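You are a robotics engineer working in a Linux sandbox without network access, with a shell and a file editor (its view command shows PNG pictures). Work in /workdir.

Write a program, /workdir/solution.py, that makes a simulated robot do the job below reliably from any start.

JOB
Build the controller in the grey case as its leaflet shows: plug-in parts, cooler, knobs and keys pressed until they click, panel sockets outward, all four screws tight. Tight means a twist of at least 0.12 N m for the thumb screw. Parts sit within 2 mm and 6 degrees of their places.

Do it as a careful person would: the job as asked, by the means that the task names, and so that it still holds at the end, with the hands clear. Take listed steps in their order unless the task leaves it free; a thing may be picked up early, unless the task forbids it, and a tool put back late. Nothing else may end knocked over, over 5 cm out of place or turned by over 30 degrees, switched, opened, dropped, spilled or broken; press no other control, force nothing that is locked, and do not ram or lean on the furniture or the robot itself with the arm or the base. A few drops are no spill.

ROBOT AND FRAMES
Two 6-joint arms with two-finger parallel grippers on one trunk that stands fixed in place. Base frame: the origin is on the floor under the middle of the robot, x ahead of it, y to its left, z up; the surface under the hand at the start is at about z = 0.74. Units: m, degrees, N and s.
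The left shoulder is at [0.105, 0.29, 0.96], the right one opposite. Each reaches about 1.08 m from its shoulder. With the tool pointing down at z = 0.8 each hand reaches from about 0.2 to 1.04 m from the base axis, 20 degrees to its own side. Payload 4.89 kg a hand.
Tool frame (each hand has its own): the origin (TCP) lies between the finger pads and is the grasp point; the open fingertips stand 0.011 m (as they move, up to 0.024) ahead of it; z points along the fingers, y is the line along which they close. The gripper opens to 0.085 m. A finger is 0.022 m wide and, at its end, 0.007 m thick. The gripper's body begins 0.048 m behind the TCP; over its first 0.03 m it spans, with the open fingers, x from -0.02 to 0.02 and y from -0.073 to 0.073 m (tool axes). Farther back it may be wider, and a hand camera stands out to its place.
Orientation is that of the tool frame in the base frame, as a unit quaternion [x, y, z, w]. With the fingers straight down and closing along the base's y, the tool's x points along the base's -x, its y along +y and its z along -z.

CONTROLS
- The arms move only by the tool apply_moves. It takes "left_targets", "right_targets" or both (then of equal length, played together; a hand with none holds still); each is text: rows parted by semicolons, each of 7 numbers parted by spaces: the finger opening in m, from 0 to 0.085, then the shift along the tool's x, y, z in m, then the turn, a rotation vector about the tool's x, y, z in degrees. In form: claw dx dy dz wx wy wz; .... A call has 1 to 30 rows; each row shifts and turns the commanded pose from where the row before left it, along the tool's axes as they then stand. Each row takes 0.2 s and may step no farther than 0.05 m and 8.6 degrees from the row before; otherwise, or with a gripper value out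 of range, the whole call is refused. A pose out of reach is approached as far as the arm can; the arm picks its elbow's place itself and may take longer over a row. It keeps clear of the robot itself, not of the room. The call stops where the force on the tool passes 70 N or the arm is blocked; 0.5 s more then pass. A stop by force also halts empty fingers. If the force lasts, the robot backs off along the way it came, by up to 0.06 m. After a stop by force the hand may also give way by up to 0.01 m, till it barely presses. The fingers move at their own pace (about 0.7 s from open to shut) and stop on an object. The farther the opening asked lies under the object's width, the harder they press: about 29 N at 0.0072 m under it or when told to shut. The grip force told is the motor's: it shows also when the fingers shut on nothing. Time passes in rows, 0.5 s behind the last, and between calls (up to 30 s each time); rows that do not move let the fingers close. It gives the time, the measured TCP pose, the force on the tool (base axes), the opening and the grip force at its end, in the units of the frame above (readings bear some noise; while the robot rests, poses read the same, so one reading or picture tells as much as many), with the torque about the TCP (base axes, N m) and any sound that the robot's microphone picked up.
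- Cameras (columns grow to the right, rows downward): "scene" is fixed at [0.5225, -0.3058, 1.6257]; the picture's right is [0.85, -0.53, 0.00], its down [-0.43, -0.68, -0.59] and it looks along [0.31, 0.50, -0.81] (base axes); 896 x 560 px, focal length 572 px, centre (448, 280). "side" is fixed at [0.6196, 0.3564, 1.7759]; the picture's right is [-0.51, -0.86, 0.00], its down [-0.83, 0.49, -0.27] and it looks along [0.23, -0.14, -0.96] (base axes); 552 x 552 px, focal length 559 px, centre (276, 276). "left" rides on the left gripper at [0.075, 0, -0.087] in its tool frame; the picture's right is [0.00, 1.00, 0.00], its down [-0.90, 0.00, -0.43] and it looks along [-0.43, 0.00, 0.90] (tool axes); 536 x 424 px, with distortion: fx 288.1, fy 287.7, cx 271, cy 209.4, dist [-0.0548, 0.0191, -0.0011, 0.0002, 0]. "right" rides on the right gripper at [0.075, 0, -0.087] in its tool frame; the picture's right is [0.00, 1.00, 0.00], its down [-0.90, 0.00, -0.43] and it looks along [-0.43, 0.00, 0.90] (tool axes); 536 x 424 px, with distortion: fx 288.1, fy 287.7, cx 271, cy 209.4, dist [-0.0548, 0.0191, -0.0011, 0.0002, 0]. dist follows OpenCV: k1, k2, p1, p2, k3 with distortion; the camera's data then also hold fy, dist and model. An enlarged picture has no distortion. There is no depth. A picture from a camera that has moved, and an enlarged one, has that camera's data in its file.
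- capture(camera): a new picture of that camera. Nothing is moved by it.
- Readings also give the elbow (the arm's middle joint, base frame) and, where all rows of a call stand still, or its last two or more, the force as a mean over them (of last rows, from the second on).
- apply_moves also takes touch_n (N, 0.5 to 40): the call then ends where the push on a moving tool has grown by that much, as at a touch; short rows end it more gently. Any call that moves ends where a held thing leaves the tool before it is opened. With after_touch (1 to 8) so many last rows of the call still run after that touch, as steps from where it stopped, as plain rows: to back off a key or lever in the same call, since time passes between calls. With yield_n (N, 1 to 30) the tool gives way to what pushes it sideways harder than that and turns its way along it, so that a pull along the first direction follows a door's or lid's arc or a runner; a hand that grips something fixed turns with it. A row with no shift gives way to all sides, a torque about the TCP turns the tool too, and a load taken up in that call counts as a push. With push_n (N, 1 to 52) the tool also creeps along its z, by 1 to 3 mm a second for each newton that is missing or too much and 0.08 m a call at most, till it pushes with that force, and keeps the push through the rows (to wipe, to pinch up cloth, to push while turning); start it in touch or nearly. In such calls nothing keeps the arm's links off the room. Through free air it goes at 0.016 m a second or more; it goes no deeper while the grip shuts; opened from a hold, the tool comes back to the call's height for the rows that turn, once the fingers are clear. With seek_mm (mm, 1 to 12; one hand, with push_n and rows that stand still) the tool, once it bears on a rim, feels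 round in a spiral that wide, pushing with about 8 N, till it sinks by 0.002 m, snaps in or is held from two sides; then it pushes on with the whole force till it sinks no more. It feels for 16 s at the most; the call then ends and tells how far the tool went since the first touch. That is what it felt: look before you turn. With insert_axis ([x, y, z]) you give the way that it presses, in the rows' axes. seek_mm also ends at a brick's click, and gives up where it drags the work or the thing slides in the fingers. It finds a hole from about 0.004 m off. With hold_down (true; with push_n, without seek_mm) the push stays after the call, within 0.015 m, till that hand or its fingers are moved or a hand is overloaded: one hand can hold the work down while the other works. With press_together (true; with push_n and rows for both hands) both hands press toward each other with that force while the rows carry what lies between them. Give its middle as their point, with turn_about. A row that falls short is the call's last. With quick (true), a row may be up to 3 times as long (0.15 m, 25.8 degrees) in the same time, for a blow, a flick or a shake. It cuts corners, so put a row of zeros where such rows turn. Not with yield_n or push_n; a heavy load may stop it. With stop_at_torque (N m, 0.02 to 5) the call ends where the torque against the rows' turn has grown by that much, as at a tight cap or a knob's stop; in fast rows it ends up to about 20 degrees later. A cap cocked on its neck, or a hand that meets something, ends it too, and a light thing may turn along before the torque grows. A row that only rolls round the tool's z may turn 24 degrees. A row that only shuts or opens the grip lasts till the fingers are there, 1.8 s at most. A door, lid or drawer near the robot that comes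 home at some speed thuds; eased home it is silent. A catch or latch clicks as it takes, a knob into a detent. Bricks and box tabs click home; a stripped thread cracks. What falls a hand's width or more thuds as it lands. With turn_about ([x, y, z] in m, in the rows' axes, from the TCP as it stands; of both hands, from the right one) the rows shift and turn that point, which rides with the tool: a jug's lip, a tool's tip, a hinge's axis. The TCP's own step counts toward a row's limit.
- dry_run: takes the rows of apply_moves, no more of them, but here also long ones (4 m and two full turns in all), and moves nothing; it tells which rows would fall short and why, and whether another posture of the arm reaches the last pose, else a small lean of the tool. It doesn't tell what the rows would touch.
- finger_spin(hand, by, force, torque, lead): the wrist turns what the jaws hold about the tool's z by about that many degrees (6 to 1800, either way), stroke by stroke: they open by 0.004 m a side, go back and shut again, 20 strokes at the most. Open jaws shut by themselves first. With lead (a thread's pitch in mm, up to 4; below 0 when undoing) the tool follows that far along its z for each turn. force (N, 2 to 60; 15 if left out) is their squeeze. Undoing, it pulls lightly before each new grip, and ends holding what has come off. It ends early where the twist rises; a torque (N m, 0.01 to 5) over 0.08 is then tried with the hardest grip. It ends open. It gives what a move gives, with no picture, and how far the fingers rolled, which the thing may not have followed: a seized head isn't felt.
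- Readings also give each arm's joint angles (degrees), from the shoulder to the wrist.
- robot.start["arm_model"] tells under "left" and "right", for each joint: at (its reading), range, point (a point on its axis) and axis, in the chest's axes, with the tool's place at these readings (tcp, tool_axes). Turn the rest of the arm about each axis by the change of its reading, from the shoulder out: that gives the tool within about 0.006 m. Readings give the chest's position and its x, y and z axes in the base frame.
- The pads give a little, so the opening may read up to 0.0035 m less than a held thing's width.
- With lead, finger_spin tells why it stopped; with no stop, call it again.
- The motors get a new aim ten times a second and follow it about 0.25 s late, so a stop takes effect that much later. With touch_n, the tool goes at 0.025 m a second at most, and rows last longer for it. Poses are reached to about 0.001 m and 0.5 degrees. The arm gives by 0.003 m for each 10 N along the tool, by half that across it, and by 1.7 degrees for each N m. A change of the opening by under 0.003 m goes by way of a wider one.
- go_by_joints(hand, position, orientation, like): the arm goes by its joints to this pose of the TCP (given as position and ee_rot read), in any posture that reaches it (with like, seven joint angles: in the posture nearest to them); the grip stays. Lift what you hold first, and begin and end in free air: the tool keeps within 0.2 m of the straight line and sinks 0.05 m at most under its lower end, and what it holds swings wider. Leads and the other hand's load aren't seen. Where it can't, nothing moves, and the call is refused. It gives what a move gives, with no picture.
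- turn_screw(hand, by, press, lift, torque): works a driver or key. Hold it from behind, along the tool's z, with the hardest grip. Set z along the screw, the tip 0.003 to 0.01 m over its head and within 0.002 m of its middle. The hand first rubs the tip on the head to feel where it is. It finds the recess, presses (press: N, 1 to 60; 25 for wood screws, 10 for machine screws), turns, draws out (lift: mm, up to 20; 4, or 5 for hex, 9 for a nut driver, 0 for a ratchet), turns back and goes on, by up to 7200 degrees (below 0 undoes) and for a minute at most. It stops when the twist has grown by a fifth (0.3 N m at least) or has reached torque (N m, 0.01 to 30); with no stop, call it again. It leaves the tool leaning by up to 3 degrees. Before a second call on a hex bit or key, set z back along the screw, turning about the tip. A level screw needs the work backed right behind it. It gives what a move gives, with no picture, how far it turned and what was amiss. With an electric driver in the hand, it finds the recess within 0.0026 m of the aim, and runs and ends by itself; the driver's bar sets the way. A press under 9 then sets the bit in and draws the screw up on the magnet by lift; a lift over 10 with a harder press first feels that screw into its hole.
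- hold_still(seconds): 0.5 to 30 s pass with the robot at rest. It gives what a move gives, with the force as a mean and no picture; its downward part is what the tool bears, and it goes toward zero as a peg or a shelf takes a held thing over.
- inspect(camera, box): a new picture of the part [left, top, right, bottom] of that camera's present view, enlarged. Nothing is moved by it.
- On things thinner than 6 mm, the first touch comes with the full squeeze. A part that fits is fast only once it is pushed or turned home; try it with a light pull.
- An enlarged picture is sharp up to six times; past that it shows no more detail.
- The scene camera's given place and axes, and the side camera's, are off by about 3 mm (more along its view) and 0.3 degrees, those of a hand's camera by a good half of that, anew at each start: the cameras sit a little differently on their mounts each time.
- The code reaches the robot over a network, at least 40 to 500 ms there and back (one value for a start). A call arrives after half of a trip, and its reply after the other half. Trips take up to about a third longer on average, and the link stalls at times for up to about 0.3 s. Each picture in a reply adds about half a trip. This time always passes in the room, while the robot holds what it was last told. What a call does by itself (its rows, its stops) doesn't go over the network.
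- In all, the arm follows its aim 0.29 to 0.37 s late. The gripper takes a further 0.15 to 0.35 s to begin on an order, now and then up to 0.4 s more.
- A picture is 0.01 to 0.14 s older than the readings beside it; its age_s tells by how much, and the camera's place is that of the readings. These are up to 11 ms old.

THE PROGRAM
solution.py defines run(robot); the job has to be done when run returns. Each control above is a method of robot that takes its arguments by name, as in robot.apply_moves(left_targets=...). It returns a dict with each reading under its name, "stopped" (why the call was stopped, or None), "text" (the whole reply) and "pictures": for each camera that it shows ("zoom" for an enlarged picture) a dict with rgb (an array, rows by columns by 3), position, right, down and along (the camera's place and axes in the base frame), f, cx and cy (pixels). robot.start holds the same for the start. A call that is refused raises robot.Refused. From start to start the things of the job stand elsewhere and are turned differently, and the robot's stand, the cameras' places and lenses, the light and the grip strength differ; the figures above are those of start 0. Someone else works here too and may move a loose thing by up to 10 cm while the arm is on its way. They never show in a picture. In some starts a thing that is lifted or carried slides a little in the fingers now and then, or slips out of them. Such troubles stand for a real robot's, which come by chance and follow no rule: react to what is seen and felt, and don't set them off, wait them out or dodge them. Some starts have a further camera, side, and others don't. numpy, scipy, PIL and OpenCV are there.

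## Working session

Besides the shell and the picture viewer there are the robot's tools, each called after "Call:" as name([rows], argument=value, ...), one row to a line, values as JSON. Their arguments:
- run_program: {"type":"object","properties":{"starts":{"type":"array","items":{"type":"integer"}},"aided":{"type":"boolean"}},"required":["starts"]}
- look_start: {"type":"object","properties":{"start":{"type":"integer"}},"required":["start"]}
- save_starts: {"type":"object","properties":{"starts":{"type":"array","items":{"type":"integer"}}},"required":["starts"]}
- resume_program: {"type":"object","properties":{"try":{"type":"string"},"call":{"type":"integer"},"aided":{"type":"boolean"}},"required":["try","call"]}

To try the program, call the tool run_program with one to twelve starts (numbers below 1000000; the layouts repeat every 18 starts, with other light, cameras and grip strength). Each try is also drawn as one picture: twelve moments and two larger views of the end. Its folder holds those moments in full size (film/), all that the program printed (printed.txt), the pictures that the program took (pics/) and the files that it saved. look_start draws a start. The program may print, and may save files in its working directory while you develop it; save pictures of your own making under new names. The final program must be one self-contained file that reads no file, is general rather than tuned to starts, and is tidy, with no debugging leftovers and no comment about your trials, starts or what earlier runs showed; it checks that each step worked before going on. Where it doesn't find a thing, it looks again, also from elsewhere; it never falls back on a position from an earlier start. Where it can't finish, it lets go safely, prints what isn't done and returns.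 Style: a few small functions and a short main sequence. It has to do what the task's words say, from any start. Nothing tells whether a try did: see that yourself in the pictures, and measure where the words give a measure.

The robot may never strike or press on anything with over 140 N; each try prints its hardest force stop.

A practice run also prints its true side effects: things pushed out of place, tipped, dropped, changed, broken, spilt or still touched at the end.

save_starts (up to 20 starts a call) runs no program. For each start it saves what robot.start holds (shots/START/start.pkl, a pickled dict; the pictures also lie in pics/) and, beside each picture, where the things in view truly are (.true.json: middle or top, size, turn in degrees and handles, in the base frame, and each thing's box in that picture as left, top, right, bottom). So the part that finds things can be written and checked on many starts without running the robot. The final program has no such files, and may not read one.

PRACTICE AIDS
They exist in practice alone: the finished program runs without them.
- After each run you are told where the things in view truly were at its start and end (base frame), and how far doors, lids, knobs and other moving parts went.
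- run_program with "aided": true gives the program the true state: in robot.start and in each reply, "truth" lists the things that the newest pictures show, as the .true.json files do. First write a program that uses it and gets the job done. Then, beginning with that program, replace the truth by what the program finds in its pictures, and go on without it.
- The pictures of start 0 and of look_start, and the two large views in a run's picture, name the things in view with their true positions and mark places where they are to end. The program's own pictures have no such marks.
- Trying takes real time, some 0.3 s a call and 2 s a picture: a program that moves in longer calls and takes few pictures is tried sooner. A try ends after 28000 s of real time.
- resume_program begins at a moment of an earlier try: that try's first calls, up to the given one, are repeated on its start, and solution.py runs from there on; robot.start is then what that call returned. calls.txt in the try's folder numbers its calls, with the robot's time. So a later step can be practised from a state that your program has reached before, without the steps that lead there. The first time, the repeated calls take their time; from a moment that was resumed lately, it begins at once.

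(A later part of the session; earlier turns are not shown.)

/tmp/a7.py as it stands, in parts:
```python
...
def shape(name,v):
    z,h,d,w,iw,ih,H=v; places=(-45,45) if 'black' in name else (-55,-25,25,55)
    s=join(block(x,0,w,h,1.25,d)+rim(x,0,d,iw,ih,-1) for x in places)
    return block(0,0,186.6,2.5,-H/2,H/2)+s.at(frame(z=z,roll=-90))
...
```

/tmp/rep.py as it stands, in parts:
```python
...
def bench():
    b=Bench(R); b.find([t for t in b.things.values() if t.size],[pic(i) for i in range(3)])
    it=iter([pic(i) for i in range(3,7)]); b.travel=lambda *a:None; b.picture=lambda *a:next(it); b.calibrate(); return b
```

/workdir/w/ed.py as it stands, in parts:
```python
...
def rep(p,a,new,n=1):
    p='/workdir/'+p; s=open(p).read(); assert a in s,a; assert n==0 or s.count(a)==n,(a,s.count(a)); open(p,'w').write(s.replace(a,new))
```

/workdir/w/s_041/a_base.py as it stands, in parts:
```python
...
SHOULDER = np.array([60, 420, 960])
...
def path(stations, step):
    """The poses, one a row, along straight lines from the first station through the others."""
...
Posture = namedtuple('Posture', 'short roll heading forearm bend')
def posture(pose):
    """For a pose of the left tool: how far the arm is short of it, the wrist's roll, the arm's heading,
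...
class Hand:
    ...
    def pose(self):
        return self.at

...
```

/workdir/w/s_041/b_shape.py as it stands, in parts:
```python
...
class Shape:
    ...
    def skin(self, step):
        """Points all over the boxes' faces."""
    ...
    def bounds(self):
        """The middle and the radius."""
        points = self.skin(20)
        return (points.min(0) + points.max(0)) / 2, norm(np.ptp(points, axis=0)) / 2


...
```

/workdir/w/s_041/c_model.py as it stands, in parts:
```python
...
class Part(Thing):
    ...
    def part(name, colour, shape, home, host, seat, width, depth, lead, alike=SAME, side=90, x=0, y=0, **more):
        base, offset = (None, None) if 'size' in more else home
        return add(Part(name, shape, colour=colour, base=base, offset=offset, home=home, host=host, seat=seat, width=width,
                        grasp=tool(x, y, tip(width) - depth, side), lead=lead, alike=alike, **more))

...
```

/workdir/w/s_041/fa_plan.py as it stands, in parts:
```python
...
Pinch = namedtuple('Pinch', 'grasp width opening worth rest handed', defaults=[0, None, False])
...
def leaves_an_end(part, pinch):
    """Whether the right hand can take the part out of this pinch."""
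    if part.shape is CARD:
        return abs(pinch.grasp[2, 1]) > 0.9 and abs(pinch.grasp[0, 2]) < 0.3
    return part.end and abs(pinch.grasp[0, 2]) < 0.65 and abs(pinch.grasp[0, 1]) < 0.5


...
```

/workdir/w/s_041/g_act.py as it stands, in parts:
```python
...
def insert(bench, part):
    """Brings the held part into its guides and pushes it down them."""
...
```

```bash
cd /workdir && cmp solution.py w/final_041.py && echo same && ls s && grep -n "def posture" -A40 s/a_base.py && grep -n "def reaches" -B3 -A40 s/e_find.py
```

```text
same
a_base.py
b_shape.py
c_model.py
d_see.py
e_find.py
f_bench.py
fa_plan.py
g_act.py
h_run.py
92:def posture(pose):
93-    """For a pose of the left tool: how far the arm is short of it, the wrist's roll, the arm's heading,
94-    the forearm's end, and the sine of the wrist's bend."""
95-    wrist = carried(pose, (0, 0, -242)) - SHOULDER
96-    turn = np.arctan2(wrist[1], wrist[0]) + np.arcsin(134 / norm(wrist[:2]))
97-    across = np.array([-np.sin(turn), np.cos(turn), 0])
98-    bend = norm(np.cross(pose[:3, 2], across))
99-    link = np.cross(pose[:3, 2], across) / bend
100-    roll = np.arctan2(-link @ pose[:3, 1], -link @ pose[:3, 0])
101-    end = wrist + 134 * across - 100 * link
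102-    return Posture(norm(end) - 812, np.degrees(roll), np.degrees(turn), SHOULDER + end, bend)
103-
104-
105-def within_reach(pose):
106-    """The pose, drawn toward the shoulder as far as it must be."""
107-    way = pose[:2, 3] - SHOULDER[:2]
108-    return frame(*-1.1 * max(posture(pose).short, 0) * way / norm(way)) @ pose
109-
110-
111-class Hand:
112-    """One arm: its commanded pose (aim), its measured pose (at), its fingers and the width they hold."""
113-
114-    def __init__(self, robot, side):
115-        self.robot, self.side, self.clicks, self.held = robot, side, 0, 0
116-        self.read(robot.start)
117-        self.aim, self.opening = self.at, min(self.gap, 85)
118-
119-    def read(self, reply):
120-        self.at = frame(*np.multiply(reply[self.side + '_position'], 1000))
121-        self.at[:3, :3] = Rotation.from_quat(reply[self.side + '_ee_rot']).as_matrix()
122-        self.force = np.array(reply[self.side + '_ft_force'])
123-        self.gap = reply[self.side + '_finger_gap'] * 1000
124-        self.stopped, self.text = reply.get('stopped'), reply.get('text', '')
125-        self.clicks += 'snap' in self.text.partition('heard')[2] or 'click' in self.text.partition('heard')[2]
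126-
127-    @property
128-    def pose(self):
129-        return self.at
130-
131-    def rows(self, poses):
132-        steps = [between(a, b) for a, b in zip([self.aim, *poses], poses)]
178-            free[free] = (placed[..., 2] > ground + rise).all(1)
179-        return free
180-
181:    def reaches(self, pose):
182-        arm = posture(pose)
183-        return (arm.short < -3 and abs(arm.roll) < 168 and arm.bend > 0.55 and
184-                arm.forearm[2] > self.under(arm.forearm, 60) + 70)
185-
186-
187-def sight(pictures, bench, part, spot):
188-    """The part's best fit near the spot in these pictures, or None."""
189-    middle, radius = part.shape.bounds()
190-    cell, span = np.clip(radius / 14, 1, 4), 24 + 0.35 * radius
191-    relief, across = bench.relief(part, fixed=True), np.arange(-span, span, cell)
192-    levels = np.arange(bench.table + 3, max(relief.under(spot, 40), bench.table) + 30, 2 * cell)
193-    places = np.stack(np.meshgrid(spot[0] + across, spot[1] + across, levels), -1).reshape(-1, 3)
194-    twins = [carried(other.pose, other.shape.bounds()[0]) for other in bench.parts
195-             if other is not part and not other.size and 0.7 < other.shape.bounds()[1] / radius < 1.4]
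196-    skin, others, around = part.shape.skin(radius / 9), bench.relief(part), bench.around(part).grown(1.2)
197-
198-    def vacant(points):
199-        return np.all([norm(points - twin, axis=-1) > 11 + radius / 10 for twin in twins], axis=0)
200-
201-    def accept(found):
202-        points, upright = carried(found.pose, skin), max((found.pose @ turn)[2, 2] for turn in part.alike) > 0.8
203-        sunk = np.mean(points[:, 2] < others.under(points, -2) - 2.5)
204-        possible = sunk < (0.45 if upright else 0.08) and vacant(carried(found.pose, middle)) and (upright or not part.size)
205-        return (possible and found.share > 0.4 and found.count > 100 and
206-                colour_share(pictures, points, part.colour, bench.error, around) > 0.18)
207-
208-    room = (places[:, 2] + 2 * cell - relief.under(places, -int(radius / 2))) * vacant(places)
209-    guesses = search(pictures, part, places, room, bench.error, cell)
210-    guesses += [pose for pose in (part.pose, part.home_pose, part.host.pose @ part.seat)
211-                if norm(pose[:2, 3] - spot) < span + 15]
212-    found = best_fit(pictures, part, guesses, bench.error, around, accept)
213-    if found and found.share < 0.72:
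214-        near = np.argsort(norm(places - carried(found.pose, middle), axis=1))[:400]
215-        guesses = search(pictures, part, places[near], room[near], bench.error, cell)
216-        found = best_fit(pictures, part, guesses + [found.pose], bench.error, around, accept)
217-    return found
```

```bash
cd /workdir && grep -n "def put_down" -A45 s/*.py | cut -d- -f3- | head -90; grep -n "def clear_away" -A40 s/*.py; grep -n "reaches(" s/*.py
```

```text
s/g_act.py:179:def put_down(bench, part):
    """Lowers the part to its resting place, feeling for the pocket if it has one."""
    hand, rest = bench.hand, part.pinch.rest
    bench.travel(raised(rest @ inv(part.offset), 55))
    in_hand(bench, part, AS_PIVOTED)
    goal, lead = rest @ inv(part.offset), min(part.lead, 15) + 2
    hand.move(raised(goal, lead + 2), step=15)
    shifts = 0.9 * carried(frame(yaw=heading(rest)), [(*step, 0) for step in AROUND + AROUND[:1]])
    feel_in(hand, [frame(*shift) @ goal for shift in shifts], lead, 1)
    let_go(hand, part)
    hand.move(raised(hand.aim, 45), step=15)


def drag(bench, part):
    """Draws a part that the fingers cannot get around into the open, with the fingertips on top of it."""
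    hand, way = bench.hand, best_drag(bench.relief(part), part)
    if way is None:
        raise DeadEnd(f'the {part.name} lies where the fingers cannot get it')
    touch, shift = way
    note('drag', touch[:3, 3], shift)
    bench.travel(raised(touch, 25), 0)
    hand.feel(raised(touch, -6), 3)
    hand.move(frame(*shift) @ hand.aim, step=5, push_n=5)
    hand.aim = hand.at
    part.offset = frame(*shift) @ part.offset


def side_of(thing, part, within):
    """+1 or -1 if the part lies on the mat within this distance of the thing's back or front, else 0."""
    x, y, z = carried(inv(thing.pose) @ part.pose, part.shape.bounds()[0])
    beyond_end, beyond_side = np.abs([x, y]) - np.divide(thing.size, 2)
    return np.sign(y) * (beyond_end < within and 0 < beyond_side < within and z + thing.level < 28)


def make_room(bench, part):
    """Takes the panel pad or the case away if the part lies along one of them; else draws the part out."""
    pad, case = bench.things['panel pad'], bench.things['case']
    side = side_of(case, part, 30)
    if is_brought(pad) and side_of(pad, part, 60):
        return_panel_pad(bench)
    elif side and abs(case.pose[0, 3] - WORK_X) < 15:
        slide_case(bench, case.pose @ frame(y=-30 * side))
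    else:
        drag(bench, part)


s/h_run.py:9:def clear_away(bench):
s/h_run.py-10-    """Puts down what a hand still holds and the panel pad back, and takes the hands away."""
s/h_run.py-11-    for part in bench.parts:
s/h_run.py-12-        if part.base is bench.helper and bench.helper.held:
s/h_run.py-13-            pick_up(bench, part)
s/h_run.py-14-        if part.base is bench.hand and bench.hand.held:
s/h_run.py-15-            put_down(bench, part)
s/h_run.py-16-    return_panel_pad(bench)
s/h_run.py-17-    bench.travel(tool(600, 480, bench.table + 300), 85)
s/h_run.py-18-
s/h_run.py-19-
s/h_run.py-20-def run(robot):
s/h_run.py-21-    bench = Bench(robot)
s/h_run.py-22-    before = {'board': [get_to_know, bring_case], 'power brick': [bring_parts_pad],
s/h_run.py-23-              'black panel': [bring_case, bring_panel_pad]}
s/h_run.py-24-    try:
s/h_run.py-25-        for part in bench.parts:
s/h_run.py-26-            for step in before.get(part.name, []):
s/h_run.py-27-                insist(step, bench)
s/h_run.py-28-            build_in(bench, part)
s/h_run.py-29-    except (DeadEnd, robot.Refused) as reason:
s/h_run.py-30-        print(f'Stopped: {reason}. Not built in:', ', '.join(p.name for p in bench.parts if p.base is not p.host))
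s/h_run.py-31-    try:
s/h_run.py-32-        insist(clear_away, bench)
s/h_run.py-33-    except (DeadEnd, robot.Refused) as reason:
s/h_run.py-34-        print(f'Not cleared away: {reason}.')
s/e_find.py:181:    def reaches(self, pose):
s/fa_plan.py:45:        free += [pinch for pinch, pose in zip(lot, poses) if relief.reaches(pose)]
s/fa_plan.py:84:            if relief.reaches(rest @ pinch.grasp) and abs(posture(rest @ pinch.grasp).roll) < 140:
```

```bash
cd /workdir && cat s/fa_plan.py && sed -n 1,91p s/a_base.py | tail -40 && sed -n 131,220p s/a_base.py
```

```text
# ---------------------------------------------------------------- planning for a part that lies astray

Pinch = namedtuple('Pinch', 'grasp width opening worth rest handed', defaults=[0, None, False])
TOUCHES = [(0, 0), (30, 10), (45, 10), (0, 8), (0, -8)]  # the lean, and how far off their middle the fingertips touch
WAYS_UP = [frame(), frame(roll=90), frame(roll=-90), frame(pitch=90), frame(pitch=-90), frame(roll=180)]


def pinches(part):
    """All ways to take the part from above between two parallel faces, with how well they hold."""
    skin, middle = part.shape.skin(1.2), part.shape.bounds()[0]
    axes = [*(ALL_ROUND[:6] if part.alike is ALL_ROUND else ALL_ROUND[:6:3]), frame(roll=90)]
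    for turn in (axis @ frame(pitch=angle) for axis in axes for angle in range(0, 360, 5)):
        down = -(part.pose @ turn)[2, 2]
        if down < 0.47 or abs((part.pose @ turn)[2, 1]) > 0.65:
            continue
        points, centre = carried(inv(turn), skin), carried(inv(turn), middle)
        for x in centre[0] + np.linspace(-1, 1, 11) * min(np.ptp(points[:, 0]) / 2, 80):
            beside, y, z = (points[abs(points[:, 0] - x) < 16] - (x, 0, 0)).T
            under = abs(beside) < 12.5
            for depth in z[under].min() + np.r_[3:18, 18:26:2]:
                spanned, pads = y[under & (z < depth + 1)], (abs(beside) < 10.5) & (z < depth - 0.3)
                low, high = spanned.min(), spanned.max()
                sides = pads & (y < low + 0.4), pads & (y > high - 0.4)
                contact, touched = min(map(np.count_nonzero, sides)), sides[0] | sides[1]
                on_slope = 1 < np.ptp(y[z < depth + 6]) - (high - low) < 12
                if contact >= 10 and high - low < 60 and not on_slope:
                    lever = norm([x + beside[touched].mean() - centre[0], z[touched].mean() - centre[2]])
                    grasp = turn @ frame(x, (low + high) / 2, depth - tip(high - low))
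                    for side, (room, bonus) in itertools.product(HALF_TURNS, ((9, 10), (4, 0))):
                        worth = 4 * np.sqrt(min(contact, 100)) - 0.5 * lever + 15 * down + bonus
                        yield Pinch(grasp @ side, high - low, high - low + room, worth)


def free_pinches(relief, where, options):
    """Those of the pinches for which there is room with the part in this pose, the best first."""
    free, key = [], lambda pinch: (round(pinch.width), round(pinch.opening))
    for size, lot in itertools.groupby(sorted(options, key=key), key):
        lot = list(lot)
        poses = where @ np.array([pinch.grasp for pinch in lot])
        for back in 0, 10, 25:
            room = relief.clears(poses @ frame(z=-back), *size)
            lot, poses = list(itertools.compress(lot, room)), poses[room]
        free += [pinch for pinch, pose in zip(lot, poses) if relief.reaches(pose)]
    return sorted(free, key=lambda pinch: -pinch.worth)


def usual_pinch(part):
    return Pinch(part.grasp, part.width, part.width + 7, rest=part.home_pose)


def free_spots(relief):
    """The five widest patches of bare mat within easy reach."""
    bare = (abs(relief.under(PLAN) - relief.table) < 1) & (abs(PLAN - (750, 230)) < (170, 350)).all(2)
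    room = cv2.distanceTransform(np.uint8(bare), cv2.DIST_L2, 3) - norm(PLAN - SHOULDER[:2], axis=2) / 60
    for _ in range(5):
        spot = PLAN[np.unravel_index(room.argmax(), room.shape)]
        room[norm(PLAN - spot, axis=2) < 50] = -np.inf
        yield spot


def resting_places(relief, part, seats):
    """Poses to put the part down in: the upright ones, those on its side, and those upside down."""
    skin, middle = part.shape.skin(20), part.shape.bounds()[0]
    ranks, spots = ([], [], []), list(free_spots(relief))
    for way in WAYS_UP:
        rank = 1 - round(max((way @ turn)[2, 2] for turn in part.alike))
        lying = frame(*-carried(way, middle)[:2], relief.table - carried(way, skin)[:, 2].min()) @ way
        rests = [frame(*spot) @ turn @ lying for spot in spots for turn in ALL_ROUND]
        if rank or part.stands:
            ranks[rank].extend(rest for rest in rests if norm(between(rest, part.pose)) > 50)
    pockets = [raised(seat, 3.5) for seat in seats] + [part.home_pose]
    ranks[0].extend(pocket @ turn for pocket in pockets for turn in part.alike)
    return [np.reshape(rests, (-1, 4, 4)) for rests in ranks]


def with_rest(relief, rests, options, lean):
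    """The first of the pinches with the first rest at which the fingers lie level and the arm has room, or None."""
    for pinch in options:
        upward = (rests @ pinch.grasp)[:, 2]
        level = rests[(abs(upward[:, 1]) < 0.2) & (-upward[:, 2] > np.cos(np.radians(lean)))]
        for rest in level[relief.clears(level @ pinch.grasp, pinch.width, pinch.width + 8)]:
            if relief.reaches(rest @ pinch.grasp) and abs(posture(rest @ pinch.grasp).roll) < 140:
                return pinch._replace(rest=rest)
    return None


def leaves_an_end(part, pinch):
    """Whether the right hand can take the part out of this pinch."""
    if part.shape is CARD:
        return abs(pinch.grasp[2, 1]) > 0.9 and abs(pinch.grasp[0, 2]) < 0.3
    return part.end and abs(pinch.grasp[0, 2]) < 0.65 and abs(pinch.grasp[0, 1]) < 0.5


def best_pinch(bench, part):
    """The usual pinch if there is room for it, else one that brings the part upright or at least into the open."""
    relief, usual = bench.relief(part), usual_pinch(part)
    if part.alike is ALL_ROUND and abs(part.pose[2, 2]) < 0.95:
        part.offset = part.offset @ frame(yaw=np.degrees(np.arctan2(part.pose[2, 1], part.pose[2, 0])))

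    def untried(options):
        return [pinch for pinch in free_pinches(relief, part.pose, options) if
                all(norm(between(miss, part.pose @ pinch.grasp) * [1, 1, 1, 0.3, 0.3, 0.3]) > 3 for miss in bench.misses)]

    for pinch in untried([usual._replace(grasp=turn @ part.grasp, opening=part.width + room,
                                         worth=100 * room - abs(posture(part.pose @ turn @ part.grasp).roll))
                          for turn in part.alike for room in (7, 4) if (part.pose @ turn)[2, 2] > 0.75]):
        part.offset = part.offset @ pinch.grasp @ inv(part.grasp)
        return pinch._replace(grasp=part.grasp)
    options = [] if part.size else untried(pinches(part))
    handed = next((pinch._replace(rest=part.pose, handed=True) for pinch in options
                   if pinch.worth > 15 and leaves_an_end(part, pinch)), None)
    if handed or 'panel' in part.name:
        return handed
    seats = [twin.host.pose @ twin.seat for twin in bench.parts if twin.shape is part.shape and twin.base is not twin.host]
    upright, aside, overturned = resting_places(relief, part, seats)
    cramped = relief.under(carried(part.pose, part.shape.bounds()[0]), 40) > bench.table + 1
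    plans = [(upright, 55, 62), (upright, 48, 91), (aside, 48 if cramped else 99, 62),
             (upright, 0, 91), (aside, 0, 91), (overturned, 0, 91)]
    return next(filter(None, (with_rest(relief, rests, [pinch for pinch in options if pinch.worth > worth], lean)
                              for rests, worth, lean in plans)), None)


def best_drag(relief, part):
    """A pose of the shut fingers on the part and a shift that draws it into the open, or None."""
    def buried(points):
        return (relief.under(points, -1) > points[:, 2] + 2).mean()

    skin, (middle, radius) = carried(part.pose, part.shape.skin(3)), part.shape.bounds()
    in_the_open = frame(*(700, 300) - skin.mean(0)[:2], relief.table - skin[:, 2].min()) @ part.pose
    options = [] if part.size else free_pinches(Relief(Shape(), relief.table), in_the_open, pinches(part))[:2000]
    sample, shifts = options[::len(options) // 300 + 1], []
    for way in (frame(yaw=heading(part.pose) + yaw)[:3, 0] for yaw in range(0, 360, 30)):
        for distance in range(5, 125, 5):
            moved = skin + distance * way
            if buried(moved) > buried(skin) + 0.002:
                break
            x, y, _ = moved.mean(0)
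            if distance % 20 == 0 and 620 < x < 940 and -120 < y < 560:
                pinchable = bool(free_pinches(relief, frame(*(distance - 8) * way) @ part.pose, sample))
                bare = np.mean([relief.under(moved, margin) < relief.table + 1 for margin in (14, 40)])
                shifts.append((100 * pinchable + 60 * bare - 0.1 * distance - 0.1 * abs(x - 760), distance * way))
    for _, shift in sorted(shifts, key=lambda pair: -pair[0]):
        for along, (lean, edge), yaw in itertools.product((0, 0.4, -0.4, 0.7, -0.7), TOUCHES, range(-150, 151, 30)):
            point = carried(part.pose, middle + (along * radius, 0, 0))
            top = skin[norm(skin[:, :2] - point[:2], axis=1) < 8, 2].max(initial=0)
            poses = np.array([tool(*point[:2] + k * shift[:2], top, yaw, lean) @ frame(x=-edge, z=-tip(0))
                              for k in np.linspace(0, 1, 9)])
            if relief.clears(poses, 0, 0).all() and all(map(relief.reaches, poses[::8])):
                return poses[0], shift
    return None
    return np.r_[step[:3, 3], Rotation.from_matrix(step[:3, :3]).as_rotvec(degrees=True)]


def carried(pose, points):
    return np.asarray(points, float) @ pose[:3, :3].T + pose[:3, 3]


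def heading(pose):
    return np.degrees(np.arctan2(pose[1, 0], pose[0, 0]))


def raised(pose, by):
    return frame(z=by) @ pose


def tool(x, y, z, yaw=0, lean=0):
    """A tool pose with the fingers down; they point along the heading yaw by the lean."""
    return frame(x, y, z, yaw, -lean) @ DOWN


def path(stations, step):
    """The poses, one a row, along straight lines from the first station through the others."""
    poses = []
    for start, goal in zip(stations, stations[1:]):
        way = between(start, goal)
        n = int(np.ceil(max(norm(way[:3]) / step, norm(way[3:]) / min(8, step / 2), 0.01)))
        poses += [start @ twist(way * i / n) for i in range(1, n + 1)]
    return poses


def tip(gap):
    """How far the fingertips stand ahead of the TCP."""
    return np.interp(gap, [0, 20, 40, 60, 85], [24.6, 24.7, 23.1, 19.6, 11.7])


# ---------------------------------------------------------------- arms

Posture = namedtuple('Posture', 'short roll heading forearm bend')


    def rows(self, poses):
        steps = [between(a, b) for a, b in zip([self.aim, *poses], poses)]
        return '; '.join(' '.join(f'{v:.6f}' for v in [self.opening / 1000, *s[:3] / 1000, *s[3:]]) for s in steps)

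    def move(self, *goals, opening=None, step=40, rest=0, **options):
        """Goes through the goals; tells whether it got to the end."""
        self.opening = self.opening if opening is None else opening
        poses = path([self.aim, *(goals or [self.aim])], step)
        return play({self: poses + poses[-1:] * rest}, **options)

    def grip(self, opening):
        self.held = 0
        self.move(opening=opening)

    def take(self, width):
        """Shuts the fingers on a thing of this width."""
        opening = self.opening
        self.grip(0)
        if self.gap < 1 or abs(self.gap - width) > 3.5:
            self.grip(opening)
            raise Trouble('the fingers did not get the part as they should')
        self.held = self.gap

    def settle(self, goal, within=0.45):
        """Each move lands a little off, so it bobs up and down till it stands right over the goal."""
        for i in range(14):
            self.move(raised(goal, 0.7 * (-1) ** i))
            if i:
                self.aim = self.aim @ twist(between(self.aim, self.at) * 0.35)
            if norm((goal - self.at)[:2, 3]) < within:
                return

    def feel(self, goal, step=1.5, force=4):
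        """Goes slowly to the goal or till it touches; gives how far it stays short."""
        self.move(goal, step=step, rest=1, touch_n=force)
        return norm((goal - self.aim)[:3, 3])

    def push(self, force, goal, **options):
        """Creeps along the fingers with this force till it gets no farther, then eases off.

        Gives how far it stays short of the goal.
        """
        for _ in range(5):
            before, clicks = self.at, self.clicks
            self.move(rest=9, push_n=force, **options)
            if options or self.clicks > clicks or between(before, self.at)[2] < 0.5 or between(goal, self.at)[2] > 2:
                break
        for _ in range(3):
            if self.force @ self.at[:3, 2] < -3:
                self.move(rest=7, push_n=1)
        self.aim = self.at
        return between(self.at, goal)[2]


def play(paths, **options):
    """Plays one path for each hand, together."""
    n = max(map(len, paths.values()))
    paths = {hand: poses + poses[-1:] * (n - len(poses)) for hand, poses in paths.items()}
    for i in range(0, n, 30):
        rows = {hand.side + '_targets': hand.rows(poses[i:i + 30]) for hand, poses in paths.items()}
        reply = next(iter(paths)).robot.apply_moves(**rows, **options)
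        cut_short = reply['stopped'] or 'out of reach' in reply['text']
        for hand, poses in paths.items():
            hand.read(reply)
            hand.aim = hand.at if cut_short else poses[:i + 30][-1]
            if hand.held and (hand.gap < 0.6 * hand.held or 'left the tool' in reply['text']):
                hand.held = 0
                raise Trouble('the part has slipped out of the fingers')
        if cut_short:
            return False
    return True
```

```bash
cd /workdir && cat s/g_act.py && grep -n "def travel" -A45 s/f_bench.py
```

```text
# ---------------------------------------------------------------- sliding things into reach

PARKED = tool(400, -500, 1050)
WORK_X = 680
BEHIND_CASE = np.array([875, 160])


def slide(bench, thing, way, span, height, lean, force):
    """Holds the thing between the shut fingers of both hands, span apart, and slides it along the way."""
    hands = {bench.hand: -1, bench.helper: 1}

    def hold(side, slack, rise=0):
        fingertip = frame(side * (span / 2 + slack), 0, height + rise, 90, roll=10 * side)
        return fingertip @ tool(0, 0, 0, 0, lean) @ frame(z=-tip(0))

    def go(slack, rise=0, step=40):
        if not play({hand: path([hand.aim, thing.pose @ hold(side, slack, rise)], step) for hand, side in hands.items()}):
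            raise Trouble(f'a hand was stopped beside the {thing.name}')

    for hand in hands:
        hand.opening = 0
    go(7, 100)
    go(7, step=15)
    for squeeze in 2, 4, 5.5, 7:
        go(-squeeze)
        if sum((thing.pose[:3, 0] * side) @ hand.force for hand, side in hands.items()) > 2 * force:
            break
    poses = path([thing.pose, *way], 8)
    play({hand: [pose @ hold(side, -squeeze) for pose in poses] for hand, side in hands.items()})
    thing.offset = way[-1]
    go(7)
    go(7, 120)
    bench.helper.move(PARKED)


def outline(thing, pose, margin=0):
    return carried(pose, rim(0, 0, 0, *np.add(thing.size, 2 * margin)).edges[:, :3])


def slide_case(bench, goal):
    slide(bench, bench.things['case'], [goal], 221.2, 36, 25, 11)


def bring_case(bench):
    case, board, cover = (bench.things[name] for name in ('case', 'board', 'cover'))
    y = (outline(board, board.home_pose)[:, 1].min() + outline(cover, cover.home_pose)[:, 1].max()) / 2
    bench.hover(case, viewpoint(np.array([0, 0, 20]), 90, 8, 260))
    goal = frame(WORK_X, y, bench.table, -90)
    if norm(between(case.pose, goal)) > 12:
        slide_case(bench, goal)


def lane(bench):
    """The poses by which the panel pad passes the cover to the room behind the case."""
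    pad, cover = bench.things['panel pad'], bench.things['cover']
    (_, y, z), yaw = pad.pose[:3, 3], heading(pad.pose)

    def clear(pose):
        points = carried(inv(cover.home_pose), outline(pad, pose, 10))
        return not (abs(points[:, :2]) < np.divide(cover.size, 2)).all(1).any()

    way = [pad.pose]
    for k in np.linspace(0, 1, 7)[1:]:
        poses = [frame(x, y + k * (BEHIND_CASE[1] - y), z, yaw + min(1, 2 * k) * (-90 - yaw))
                 for x in range(BEHIND_CASE[0], 1000, 5)]
        way.append(next(filter(clear, poses), poses[-1]))
    return way


def is_brought(pad):
    return norm(pad.pose[:2, 3] - BEHIND_CASE) < 35


def bring_panel_pad(bench):
    pad = bench.things['panel pad']
    if not is_brought(pad):
        bench.hover(pad, viewpoint(np.zeros(3), 75, 18, 260))
        way = lane(bench)
        bench.trail = bench.trail or way
        slide(bench, pad, way, 220.8, -6.5, 12, 8)


def return_panel_pad(bench):
    pad = bench.things['panel pad']
    if bench.trail and norm(between(pad.pose, bench.trail[0])) > 20:
        bench.hover(pad, viewpoint(np.zeros(3), 75, 18, 260))
        slide(bench, pad, bench.trail[::-1], 220.8, -6.5, 12, 8)


def bring_parts_pad(bench):
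    """Draws the pad nearer by the power brick, which sits in its middle, if its far row is hard to reach."""
    hand, pad, brick = bench.hand, bench.things['parts pad'], bench.things['power brick']
    far = max(norm(t.pose[:2, 3] - SHOULDER[:2]) for t in bench.parts if t.base is pad)
    if far > 890:
        approach(bench, brick)
        close_on(bench, brick)
        shift = frame(-min(far - 885, 40))
        hand.move(shift @ hand.aim, step=5, rest=1)
        pad.offset = shift @ pad.offset
        hand.grip(brick.width + 9)
        hand.move(raised(hand.aim, 40))


# ---------------------------------------------------------------- taking and putting down

AS_TAKEN, AS_SLID = (1, 1, 0, 0, 0, 0), (0.3, 0.3, 3, 0, 0.7, 0)
AS_PIVOTED, LOOSELY = (1.5, 0.3, 1.5, 0.5, 3, 0.5), (3, 1, 3, 1, 3, 1)
AROUND = [(0, 0), (1, 0), (-1, 0), (0, 1), (0, -1), (1, 1), (-1, -1), (1, -1), (-1, 1), (2, 0), (-2, 0), (0, 2), (0, -2)]


def approach(bench, part):
    """Goes over the part where it waits, and makes sure that it is there."""
    above = raised(part.pose @ part.grasp, 55)
    if part.base:
        bench.hover(part.base, inv(part.base.pose) @ above, part.width + 7)
    else:
        bench.travel(above, part.width + 7)
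    if not bench.look(part):
        raise Trouble(f'the {part.name} is not where it was')
    part.pinch = usual_pinch(part)


def close_on(bench, part):
    """Goes around the part and takes it; a part that lies is taken as low as the ground allows."""
    hand, grasp, lower = bench.hand, part.pose @ part.pinch.grasp, 1.5 * (part.pose[2, 2] < 0.5)
    bench.misses.append(grasp)
    hand.move(grasp @ frame(z=-25))
    hand.settle(raised(grasp @ frame(z=-24), -lower), 0.7)
    if hand.feel(raised(grasp, -lower), 3 if part.astray else 25) > 2 + 2 * lower:
        raise Trouble(f'the fingers met something by the {part.name}')
    hand.take(part.pinch.width)
    bench.misses.clear()


def fetch(bench, part):
    """Takes the part by the pinch chosen for it and lifts it."""
    hand = bench.hand
    if part.astray:
        bench.travel(raised(part.pose @ part.pinch.grasp @ frame(z=-25), 30), part.pinch.opening)
    close_on(bench, part)
    miss = between(part.pose @ part.pinch.grasp, hand.at) * [1, 0, 1, 0, 1, 0]
    note('grasp', between(part.pose @ part.pinch.grasp, hand.at), hand.gap)
    part.base, part.offset = hand, inv(part.pinch.grasp @ twist(miss))
    if bench.helper.held:
        withdraw(bench.helper)
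    in_hand(bench, part, AS_TAKEN)
    hand.move(raised(hand.aim, 15), step=5)


def in_hand(bench, part, doubt):
    """Corrects by a picture how the part lies in the fingers; a far slide counts only if it fits clearly better."""
    shape, doubt = part.shape.at(part.offset), LOOSELY if part.size else doubt
    picture = bench.picture(shape.at(bench.hand.at).edges[:, :3])
    near, far = (fit([picture], shape, picture.tool, bench.error, doubt=doubt, reach=reach, spans=(10, 7, 5, 3, 3))
                 for reach in (0, 30))
    found = far if far.share > near.share + 0.1 else near
    if found.share > 0.4:
        part.offset = inv(picture.tool) @ found.pose @ part.offset


def let_go(hand, part):
    part.base, part.offset, part.astray = None, part.pose, True
    hand.grip(min(part.pinch.width + 8, 85))


def feel_in(hand, poses, above, below, **options):
    """Feels down from above each of these poses in turn; tells whether it got in at one."""
    for pose in poses:
        hand.settle(raised(pose, above), 0.35)
        short = hand.feel(raised(pose, -below), **options)
        note('down', round(short, 1), (hand.at - poses[0])[:3, 3])
        if short < 3.5:
            return True
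    return False


def put_down(bench, part):
    """Lowers the part to its resting place, feeling for the pocket if it has one."""
    hand, rest = bench.hand, part.pinch.rest
    bench.travel(raised(rest @ inv(part.offset), 55))
    in_hand(bench, part, AS_PIVOTED)
    goal, lead = rest @ inv(part.offset), min(part.lead, 15) + 2
    hand.move(raised(goal, lead + 2), step=15)
    shifts = 0.9 * carried(frame(yaw=heading(rest)), [(*step, 0) for step in AROUND + AROUND[:1]])
    feel_in(hand, [frame(*shift) @ goal for shift in shifts], lead, 1)
    let_go(hand, part)
    hand.move(raised(hand.aim, 45), step=15)


def drag(bench, part):
    """Draws a part that the fingers cannot get around into the open, with the fingertips on top of it."""
    hand, way = bench.hand, best_drag(bench.relief(part), part)
    if way is None:
        raise DeadEnd(f'the {part.name} lies where the fingers cannot get it')
    touch, shift = way
    note('drag', touch[:3, 3], shift)
    bench.travel(raised(touch, 25), 0)
    hand.feel(raised(touch, -6), 3)
    hand.move(frame(*shift) @ hand.aim, step=5, push_n=5)
    hand.aim = hand.at
    part.offset = frame(*shift) @ part.offset


def side_of(thing, part, within):
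    """+1 or -1 if the part lies on the mat within this distance of the thing's back or front, else 0."""
    x, y, z = carried(inv(thing.pose) @ part.pose, part.shape.bounds()[0])
    beyond_end, beyond_side = np.abs([x, y]) - np.divide(thing.size, 2)
    return np.sign(y) * (beyond_end < within and 0 < beyond_side < within and z + thing.level < 28)


def make_room(bench, part):
    """Takes the panel pad or the case away if the part lies along one of them; else draws the part out."""
    pad, case = bench.things['panel pad'], bench.things['case']
    side = side_of(case, part, 30)
    if is_brought(pad) and side_of(pad, part, 60):
        return_panel_pad(bench)
    elif side and abs(case.pose[0, 3] - WORK_X) < 15:
        slide_case(bench, case.pose @ frame(y=-30 * side))
    else:
        drag(bench, part)


# ---------------------------------------------------------------- turning a flat part upright between the hands

MEETING = tool(680, 0, 960, 45, 90)


def roll_to(helper, roll, back=0):
    now = between(MEETING, helper.aim)[5]
    helper.move(*[MEETING @ frame(z=-back, yaw=yaw) for yaw in np.linspace(now, roll, 4)], rest=1)


def withdraw(helper):
    helper.grip(32)
    helper.move(helper.aim @ frame(z=-90))
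    roll_to(helper, 0, 150)
    helper.move(PARKED)


def hand_over(bench, part):
    """The right hand takes the part by one end."""
    hand, helper, grasp = bench.hand, bench.helper, inv(part.offset)
    end = -np.sign(grasp[0, 3] + carried(grasp, (40, 0, -90))[0])
    hold = tool(end * part.end[0], 0, part.end[1], 90 + 90 * end, 90) @ frame(z=-tip(0))
    roll = min(range(-165, 166, 5), key=lambda roll: (MEETING @ frame(yaw=roll) @ inv(hold) @ grasp)[2, 2])
    bench.travel(MEETING @ frame(yaw=roll) @ inv(hold) @ grasp)
    in_hand(bench, part, AS_PIVOTED)
    helper.move(MEETING @ frame(z=-150), opening=32)
    roll_to(helper, roll, 40)
    if helper.feel(part.pose @ hold, 5) > 3:
        raise Trouble(f'the right hand met something by the {part.name}')
    helper.take(2.4)
    part.base, part.offset = helper, inv(hold)
    hand.grip(part.pinch.width + 16)
    hand.move(hand.aim @ frame(z=-130))


def turn_up(bench, part, axis, rolls):
    """The right hand rolls this axis of the part upward, and the left one looks how the part then lies."""
    for _ in range(3):
        roll_to(bench.helper, max(rolls, key=lambda roll: (MEETING @ frame(yaw=roll) @ part.offset)[2, :3] @ axis))
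        pictures = bench.close_ups(carried(part.pose, part.shape.bounds()[0]), 120)
        found = best_fit(pictures, part, [part.pose], bench.error, Shape(),
                         lambda found: found.share > 0.5 and found.pose[2, 2] * axis[2] >= 0)
        if found:
            offsets = [inv(bench.helper.at) @ found.pose @ turn for turn in part.alike]
            part.offset = min(offsets, key=lambda pose: pose[2, 0])
            if found.pose[2, :3] @ axis > 0:
                return
    raise Trouble(f'the {part.name} is not to be seen in the right hand')


# ---------------------------------------------------------------- building in

def enter_grooves(hand, part, goal):
    """A panel pivots in the fingers if one end misses its groove, so it is felt in, shifting one end or the other."""
    poses = [goal @ frame(0, (a + b) / 2, 0, (a - b) * 0.3) for a, b in AROUND * 2]
    if not feel_in(hand, [raised(pose, part.lead) for pose in poses], 4, 8, step=1, force=1.8):
        raise Trouble(f'the {part.name} does not find its grooves')


def enter_hole(hand, part, goal):
    """A screw may tilt in the fingers if its tip is dragged, so it is lifted from one spot to the next."""
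    for step in AROUND:
        hand.settle(frame(*np.multiply(step, 1.4), part.lead + 3) @ goal)
        short = hand.push(10, goal)
        note('peck', step, between(goal, hand.at))
        if 0 < short < part.slack:
            return
    raise Trouble(f'the {part.name} does not find its hole')


def insert(bench, part):
    """Brings the held part into its guides and pushes it down them."""
    hand, host, clicks = bench.hand, part.host, bench.hand.clicks
    clear_of_walls = frame(x=-5 if part.name == 'fan' else 0) @ part.seat
    above = raised(clear_of_walls @ inv(part.offset), 62)
    if part.name == 'cover':
        bench.travel(host.pose @ above)
    else:
        bench.hover(host, above)
    in_hand(bench, part, AS_SLID)
    goal, way_down = (host.pose @ pose @ inv(part.offset) for pose in (part.seat, clear_of_walls))
    hand.move(raised(way_down, 62))
    if hand.feel(raised(way_down, part.lead + 4), 15, 8) > 6:
        raise Trouble(f'the {part.name} met something over its place')
    if 'screw' in part.name:
        return enter_hole(hand, part, goal)
    if 'panel' in part.name:
        enter_grooves(hand, part, goal)
    else:
        hand.settle(raised(goal, part.lead + 3))
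    note('over', between(goal, hand.at))
    short = hand.push(10, goal)
    note('light', between(goal, hand.at), hand.clicks - clicks)
    if short > part.slack and 'panel' not in part.name:
        short = hand.push(12, goal, seek_mm=3)
        note('seek', between(goal, hand.at), hand.clicks - clicks)
    if hand.clicks == clicks and not -5 < short < part.slack + 1:
        raise Trouble(f'the {part.name} does not go into its place')
    for force in 15, 20:
        if part.latches and hand.clicks == clicks:
            hand.push(force, goal)
            note('hard', force, between(goal, hand.at), hand.clicks - clicks)


def tighten(bench, part):
    """Spins the screw till the twist asked for is reached, or the fingers slip at one that is tight enough."""
    hand = bench.hand
    hand.held = 0
    for _ in range(7):
        hand.read(bench.robot.finger_spin(hand='left', by=1800, torque=1.5 * TIGHT, lead=0.7))
        hand.aim, why = hand.at, hand.stopped or ''
        if 'nothing' in why:
            raise Trouble(f'the {part.name} has left the fingers')
        if 'torque asked' in why or any(float(told) > TIGHT for told in re.findall(r'([\d.]+) N m', why)):
            return
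    raise DeadEnd(f'the {part.name} does not get tight')


def press(bench, part):
    """Presses on the part with the shut fingers; tells whether it then stands at the height of its seat."""
    hand = bench.hand
    top = part.host.pose @ part.seat @ tool(*part.grasp[:2, 3], part.top + tip(0), heading(part.grasp) + 180)
    hand.move(raised(top, 12), rest=1)
    hand.grip(0)
    short = hand.push(35 if part.latches else 8, top)
    note('top', between(top, hand.at))
    return abs(short) < 1.8


def in_grooves(bench, part):
    """Tells from above whether both ends of the panel are in their grooves."""
    bench.hover(part.host, viewpoint(part.seat[:3, 3] * (1, 0.8, 1), 90, 0, 260))
    part.offset = part.host.pose @ part.seat
    found = bench.sees(part, (0, 10, 0, 0, 0, 5))
    note('grooves', between(part.offset, found.pose), found.share)
    return found.share > 0.3 and abs(carried(inv(part.offset) @ found.pose, [(-90, 0, 0), (90, 0, 0)])[:, 1]).max() < 2.8


def place(bench, part):
    hand, clicks = bench.hand, bench.hand.clicks
    insert(bench, part)
    if 'screw' in part.name:
        tighten(bench, part)
    let_go(hand, part)
    seated = (part.latches and hand.clicks > clicks) or press(bench, part)
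    hand.move(raised(hand.aim, 50), rest=1)
    if not seated or 'panel' in part.name and not in_grooves(bench, part):
        raise (DeadEnd if 'screw' in part.name else Trouble)(f'the {part.name} does not sit right')
    part.base, part.offset = part.host, part.seat


def pick_up(bench, part):
    """Gets the part into the left hand, wherever it is; a part that lies wedged is only drawn out."""
    over_host = viewpoint(part.seat[:3, 3] / 2, 90, 0, 240)
    if part.base is bench.helper:
        turn_up(bench, part, (0, part.seat[1, 3], 0), (-70, 70))
        turn_up(bench, part, (0, 0, 1), (0, 168))
        part.pinch = usual_pinch(part)
    elif part.astray:
        bench.locate(part)
        bench.travel(part.host.pose @ over_host)
        bench.look(part.host)
        part.pinch = best_pinch(bench, part)
        note('plan', part.pose[:3, 3], round(part.pose[2, 2], 2), part.pinch and (round(part.pinch.width), round(part.pinch.worth), (part.pose @ part.pinch.grasp)[2, 2].round(2), 'handed' if part.pinch.handed else (part.pinch.rest[:3, 3].round(), part.pinch.rest[2, 2].round(), (part.pinch.rest @ part.pinch.grasp)[2, 2].round(2))))
        if part.pinch is None:
            return make_room(bench, part)
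    else:
        if part.base is bench.things['panel pad']:
            insist(bring_panel_pad, bench)
        if part.name == 'cover':
            bench.hover(part.host, over_host)
        approach(bench, part)
    fetch(bench, part)


def back_off(bench):
    """Frees both hands after a step that did not work."""
    hand, helper = bench.hand, bench.helper
    for arm in hand, helper:
        arm.aim = arm.at
    if helper.at[2, 2] > -0.5 and not helper.held:
        withdraw(helper)
    elif not helper.held:
        helper.move(raised(helper.aim, max(0, bench.table + 160 - helper.aim[2, 3])), PARKED)
    hand.move(raised(hand.aim, max(20, bench.table + 135 - hand.aim[2, 3])), step=20)


def build_in(bench, part):
    hand, tries = bench.hand, 0
    bench.overviews.append(bench.overview())
    for _ in range(20):
        try:
            if part.base in (hand, bench.helper) and not part.base.held:
                part.base, part.offset, part.astray = None, part.pose, True
            if part.base is not hand:
                tries = 0
                pick_up(bench, part)
            if part.base is not hand:
                continue
            tries += 1
            if tries < 3 and part.pinch.grasp is part.grasp:
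                return place(bench, part)
            (hand_over if tries < 3 and part.pinch.handed else put_down)(bench, part)
        except Trouble as trouble:
            note('TROUBLE', trouble)
            part.astray = True
            insist(back_off, bench)
    raise DeadEnd(f'the {part.name} could not be built in')


def insist(step, bench):
    """Does the step, and again if it did not work."""
    for last in False, False, True:
        try:
            return step(bench)
        except Trouble as trouble:
            note('TROUBLE', step.__name__, trouble)
            if last:
                raise DeadEnd(trouble) from trouble
            if step is not back_off:
                back_off(bench)
40:    def travel(self, goal, opening=None):
41-        """Goes up, across above all things, and to the goal, without rolling the wrist past its end."""
42-        hand, safe = self.hand, self.table + 135
43-        way = [raised(pose, max(0, safe - pose[2, 3])) for pose in (hand.aim, goal)]
44-        yaws = [arm.roll + arm.heading for arm in map(posture, way)]
45-        if np.ptp(yaws) > 150:
46-            way.insert(1, tool(*(way[0] + way[1])[:3, 3] / 2, np.mean(yaws)))
47-        elif norm(goal[:2, 3] - hand.aim[:2, 3]) < 15 and norm(between(hand.aim, goal)[3:]) < 10:
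48-            way = []
49-        hand.opening = hand.opening if opening is None else opening
50-        poses = [within_reach(pose) for pose in path([hand.aim, *way, goal], 40)]
51-        if not play({hand: poses + poses[-1:]}):
52-            raise Trouble('the arm was stopped on its way')
53-        if norm(between(hand.aim, hand.at)[:3]) > 6:
54-            hand.aim = hand.at
55-            hand.move(poses[-1], rest=1)
56-
57-    def survey(self, *things):
58-        """Finds these things afresh in pictures from high above; looks from elsewhere if one is missed."""
59-        for x, z, lean in (700, 390, 3), (640, 400, 12), (740, 330, -2):
60-            pictures = []
61-            for y in sorted((450, 180, -60), key=lambda y: y * np.sign(180 - self.hand.at[1, 3])):
62-                self.travel(tool(x, y, self.table + z, 0, lean))
63-                pictures.append(self.picture())
64-            things = self.find(things, pictures)
65-            if not things:
66-                return
67-        raise Trouble(f'the {things[0].name} is not to be seen')
68-
69-    def find(self, things, pictures):
70-        """Finds things that stand alone, where they were or else by their colour; gives those that are missed."""
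71-        plans, missed = [colours(plan(pictures, self.error, self.table + z)) for z in (13, 48)], []
72-        for thing in things:
73-            guesses = [pose for masks in plans
74-                       for pose in likely_places(masks[thing.colour], thing.size, self.table + thing.level)]
75-            found = max((fit(pictures, self.whole(thing), guess, self.error, self.around(thing),
76-                             reach=12, spans=(7, 5, 5, 5))
77-                         for guess in [*guesses, thing.offset] if guess is not None), key=lambda found: found.share)
78-            if found.share > 0.66:
79-                thing.offset = found.pose
80-            else:
81-                missed.append(thing)
82-        return missed
83-
84-    def calibrate(self):
85-        """Learns how the camera sits on the hand, and the table's height, from four views of the board."""
```

```bash
cd /workdir && ls -d runs/* tries/* 2>/dev/null | tail -15; ls
```

```text
runs/037_start110
runs/038_start110
runs/039_start110
runs/040_start110
runs/041_start120
runs/041_start121
runs/041_start122
runs/041_start123
runs/041_start124
runs/041_start125
runs/041_start126
runs/041_start127
runs/041_start128
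runs/041_start129
runs/042_start125
mk.sh
mkfinal.sh
pics
runs
s
shots
solution.py
start0
w
```

```bash
cd /workdir && cat > w/fix43.py <<'EOF'
import sys; sys.path.insert(0,'w')
from ed import rep
rep('s/a_base.py', "Posture = namedtuple('Posture', 'short roll heading forearm bend')", "Posture = namedtuple('Posture', 'short roll pitch heading forearm bend')")
rep('s/a_base.py', '''how far the arm is short of it, the wrist's roll, the arm's heading,
    the forearm's end''', '''how far the arm is short of it, the wrist's roll and pitch, the arm's heading,
    the forearm's end''')
rep('s/a_base.py', '''    return Posture(norm(end) - 812, np.degrees(roll), np.degrees(turn), SHOULDER + end, bend)
''', '''    elbow_up = np.arccos(np.clip((end @ end + 392 ** 2 - 425 ** 2) / (2 * 392 * norm(end)), -1, 1))
    lean = np.arctan2(np.cross(pose[:3, 2], across)[2], -pose[2, 2])
    pitch = np.arccos(end[2] / norm(end)) + elbow_up + lean
    return Posture(norm(end) - 812, *np.degrees([roll, pitch, turn]), SHOULDER + end, bend)
''')
rep('s/e_find.py', "abs(arm.roll) < 168 and arm.bend > 0.55 and", "abs(arm.roll) < 168 and arm.pitch < 262 and arm.bend > 0.55 and")
rep('s/fa_plan.py', "'grasp width opening worth rest handed', defaults=[0, None, False])", "'grasp width opening worth rests handed', defaults=[0, (), False])")
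rep('s/fa_plan.py', "part.width + 7, rest=part.home_pose)", "part.width + 7, rests=[part.home_pose])")
rep('s/fa_plan.py', "yield Pinch(grasp @ side, high - low, high - low + room, worth)", "yield Pinch(grasp @ side, high - low, high - low + room, worth, lying)")
rep('s/fa_plan.py', "    skin, middle = part.shape.skin(1.2), part.shape.bounds()[0]\n    axes", "    skin, middle, lying = part.shape.skin(1.2), part.shape.bounds()[0], [part.pose]\n    axes")
rep('s/fa_plan.py', "return pinch._replace(rest=rest)", "return pinch._replace(rests=[rest, *pinch.rests])")
rep('s/fa_plan.py', '''next((pinch._replace(rest=part.pose, handed=True) for pinch in options
                   if pinch.worth > 15 and leaves_an_end(part, pinch)), None)''', '''next((pinch._replace(handed=True) for pinch in options if pinch.worth > 15 and leaves_an_end(part, pinch)), None)''')
rep('s/g_act.py', '''    """Lowers the part to its resting place, feeling for the pocket if it has one."""
    hand, rest = bench.hand, part.pinch.rest
''', '''    """Lowers the part to its resting place, feeling for a pocket there; a second try takes it back to where it lay."""
    hand, rest = bench.hand, part.pinch.rests[0]
    part.pinch = part.pinch._replace(rests=part.pinch.rests[-1:])
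''')
rep('s/g_act.py', "(part.pinch.rest[:3, 3].round(), part.pinch.rest[2, 2].round(), (part.pinch.rest @ part.pinch.grasp)[2, 2].round(2))", "(part.pinch.rests[0][:3, 3].round(), part.pinch.rests[0][2, 2].round(), (part.pinch.rests[0] @ part.pinch.grasp)[:3, 2].round(2), posture(part.pinch.rests[0] @ part.pinch.grasp))")
EOF
python w/fix43.py; grep -n "\.rest\b\|rest=part\|posture(" s/*.py; cat mk.sh; ls -lt w/*.py | head -8
```

```text
s/a_base.py:92:def posture(pose):
s/a_base.py:111:    return frame(*-1.1 * max(posture(pose).short, 0) * way / norm(way)) @ pose
s/e_find.py:182:        arm = posture(pose)
s/f_bench.py:137:        pictures, arm = [], posture(tool(*point)).heading
s/fa_plan.py:84:            if relief.reaches(rest @ pinch.grasp) and abs(posture(rest @ pinch.grasp).roll) < 140:
s/fa_plan.py:107:                                         worth=100 * room - abs(posture(part.pose @ turn @ part.grasp).roll))
s/g_act.py:389:        note('plan', part.pose[:3, 3], round(part.pose[2, 2], 2), part.pinch and (round(part.pinch.width), round(part.pinch.worth), (part.pose @ part.pinch.grasp)[2, 2].round(2), 'handed' if part.pinch.handed else (part.pinch.rests[0][:3, 3].round(), part.pinch.rests[0][2, 2].round(), (part.pinch.rests[0] @ part.pinch.grasp)[:3, 2].round(2), posture(part.pinch.rests[0] @ part.pinch.grasp))))
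#!/bin/bash
export LC_ALL=C
cd /workdir; cat s/*.py w/harness.py "$@" > solution.py; python3 -c "import ast;ast.parse(open('solution.py').read())"
-rw-r--r-- 1 agent agent  2772 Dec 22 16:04 w/fix43.py
-rw-r--r-- 1 agent agent  1094 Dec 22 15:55 w/t20.py
-rw-r--r-- 1 agent agent 78599 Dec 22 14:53 w/final_041.py
-rw-r--r-- 1 agent agent   492 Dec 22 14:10 w/t19.py
-rw-r--r-- 1 agent agent   551 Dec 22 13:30 w/t18.py
-rw-r--r-- 1 agent agent   763 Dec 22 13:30 w/t18base.py
-rw-r--r-- 1 agent agent   860 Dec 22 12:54 w/t17.py
-rw-r--r-- 1 agent agent 76600 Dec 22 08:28 w/final_035.py
```

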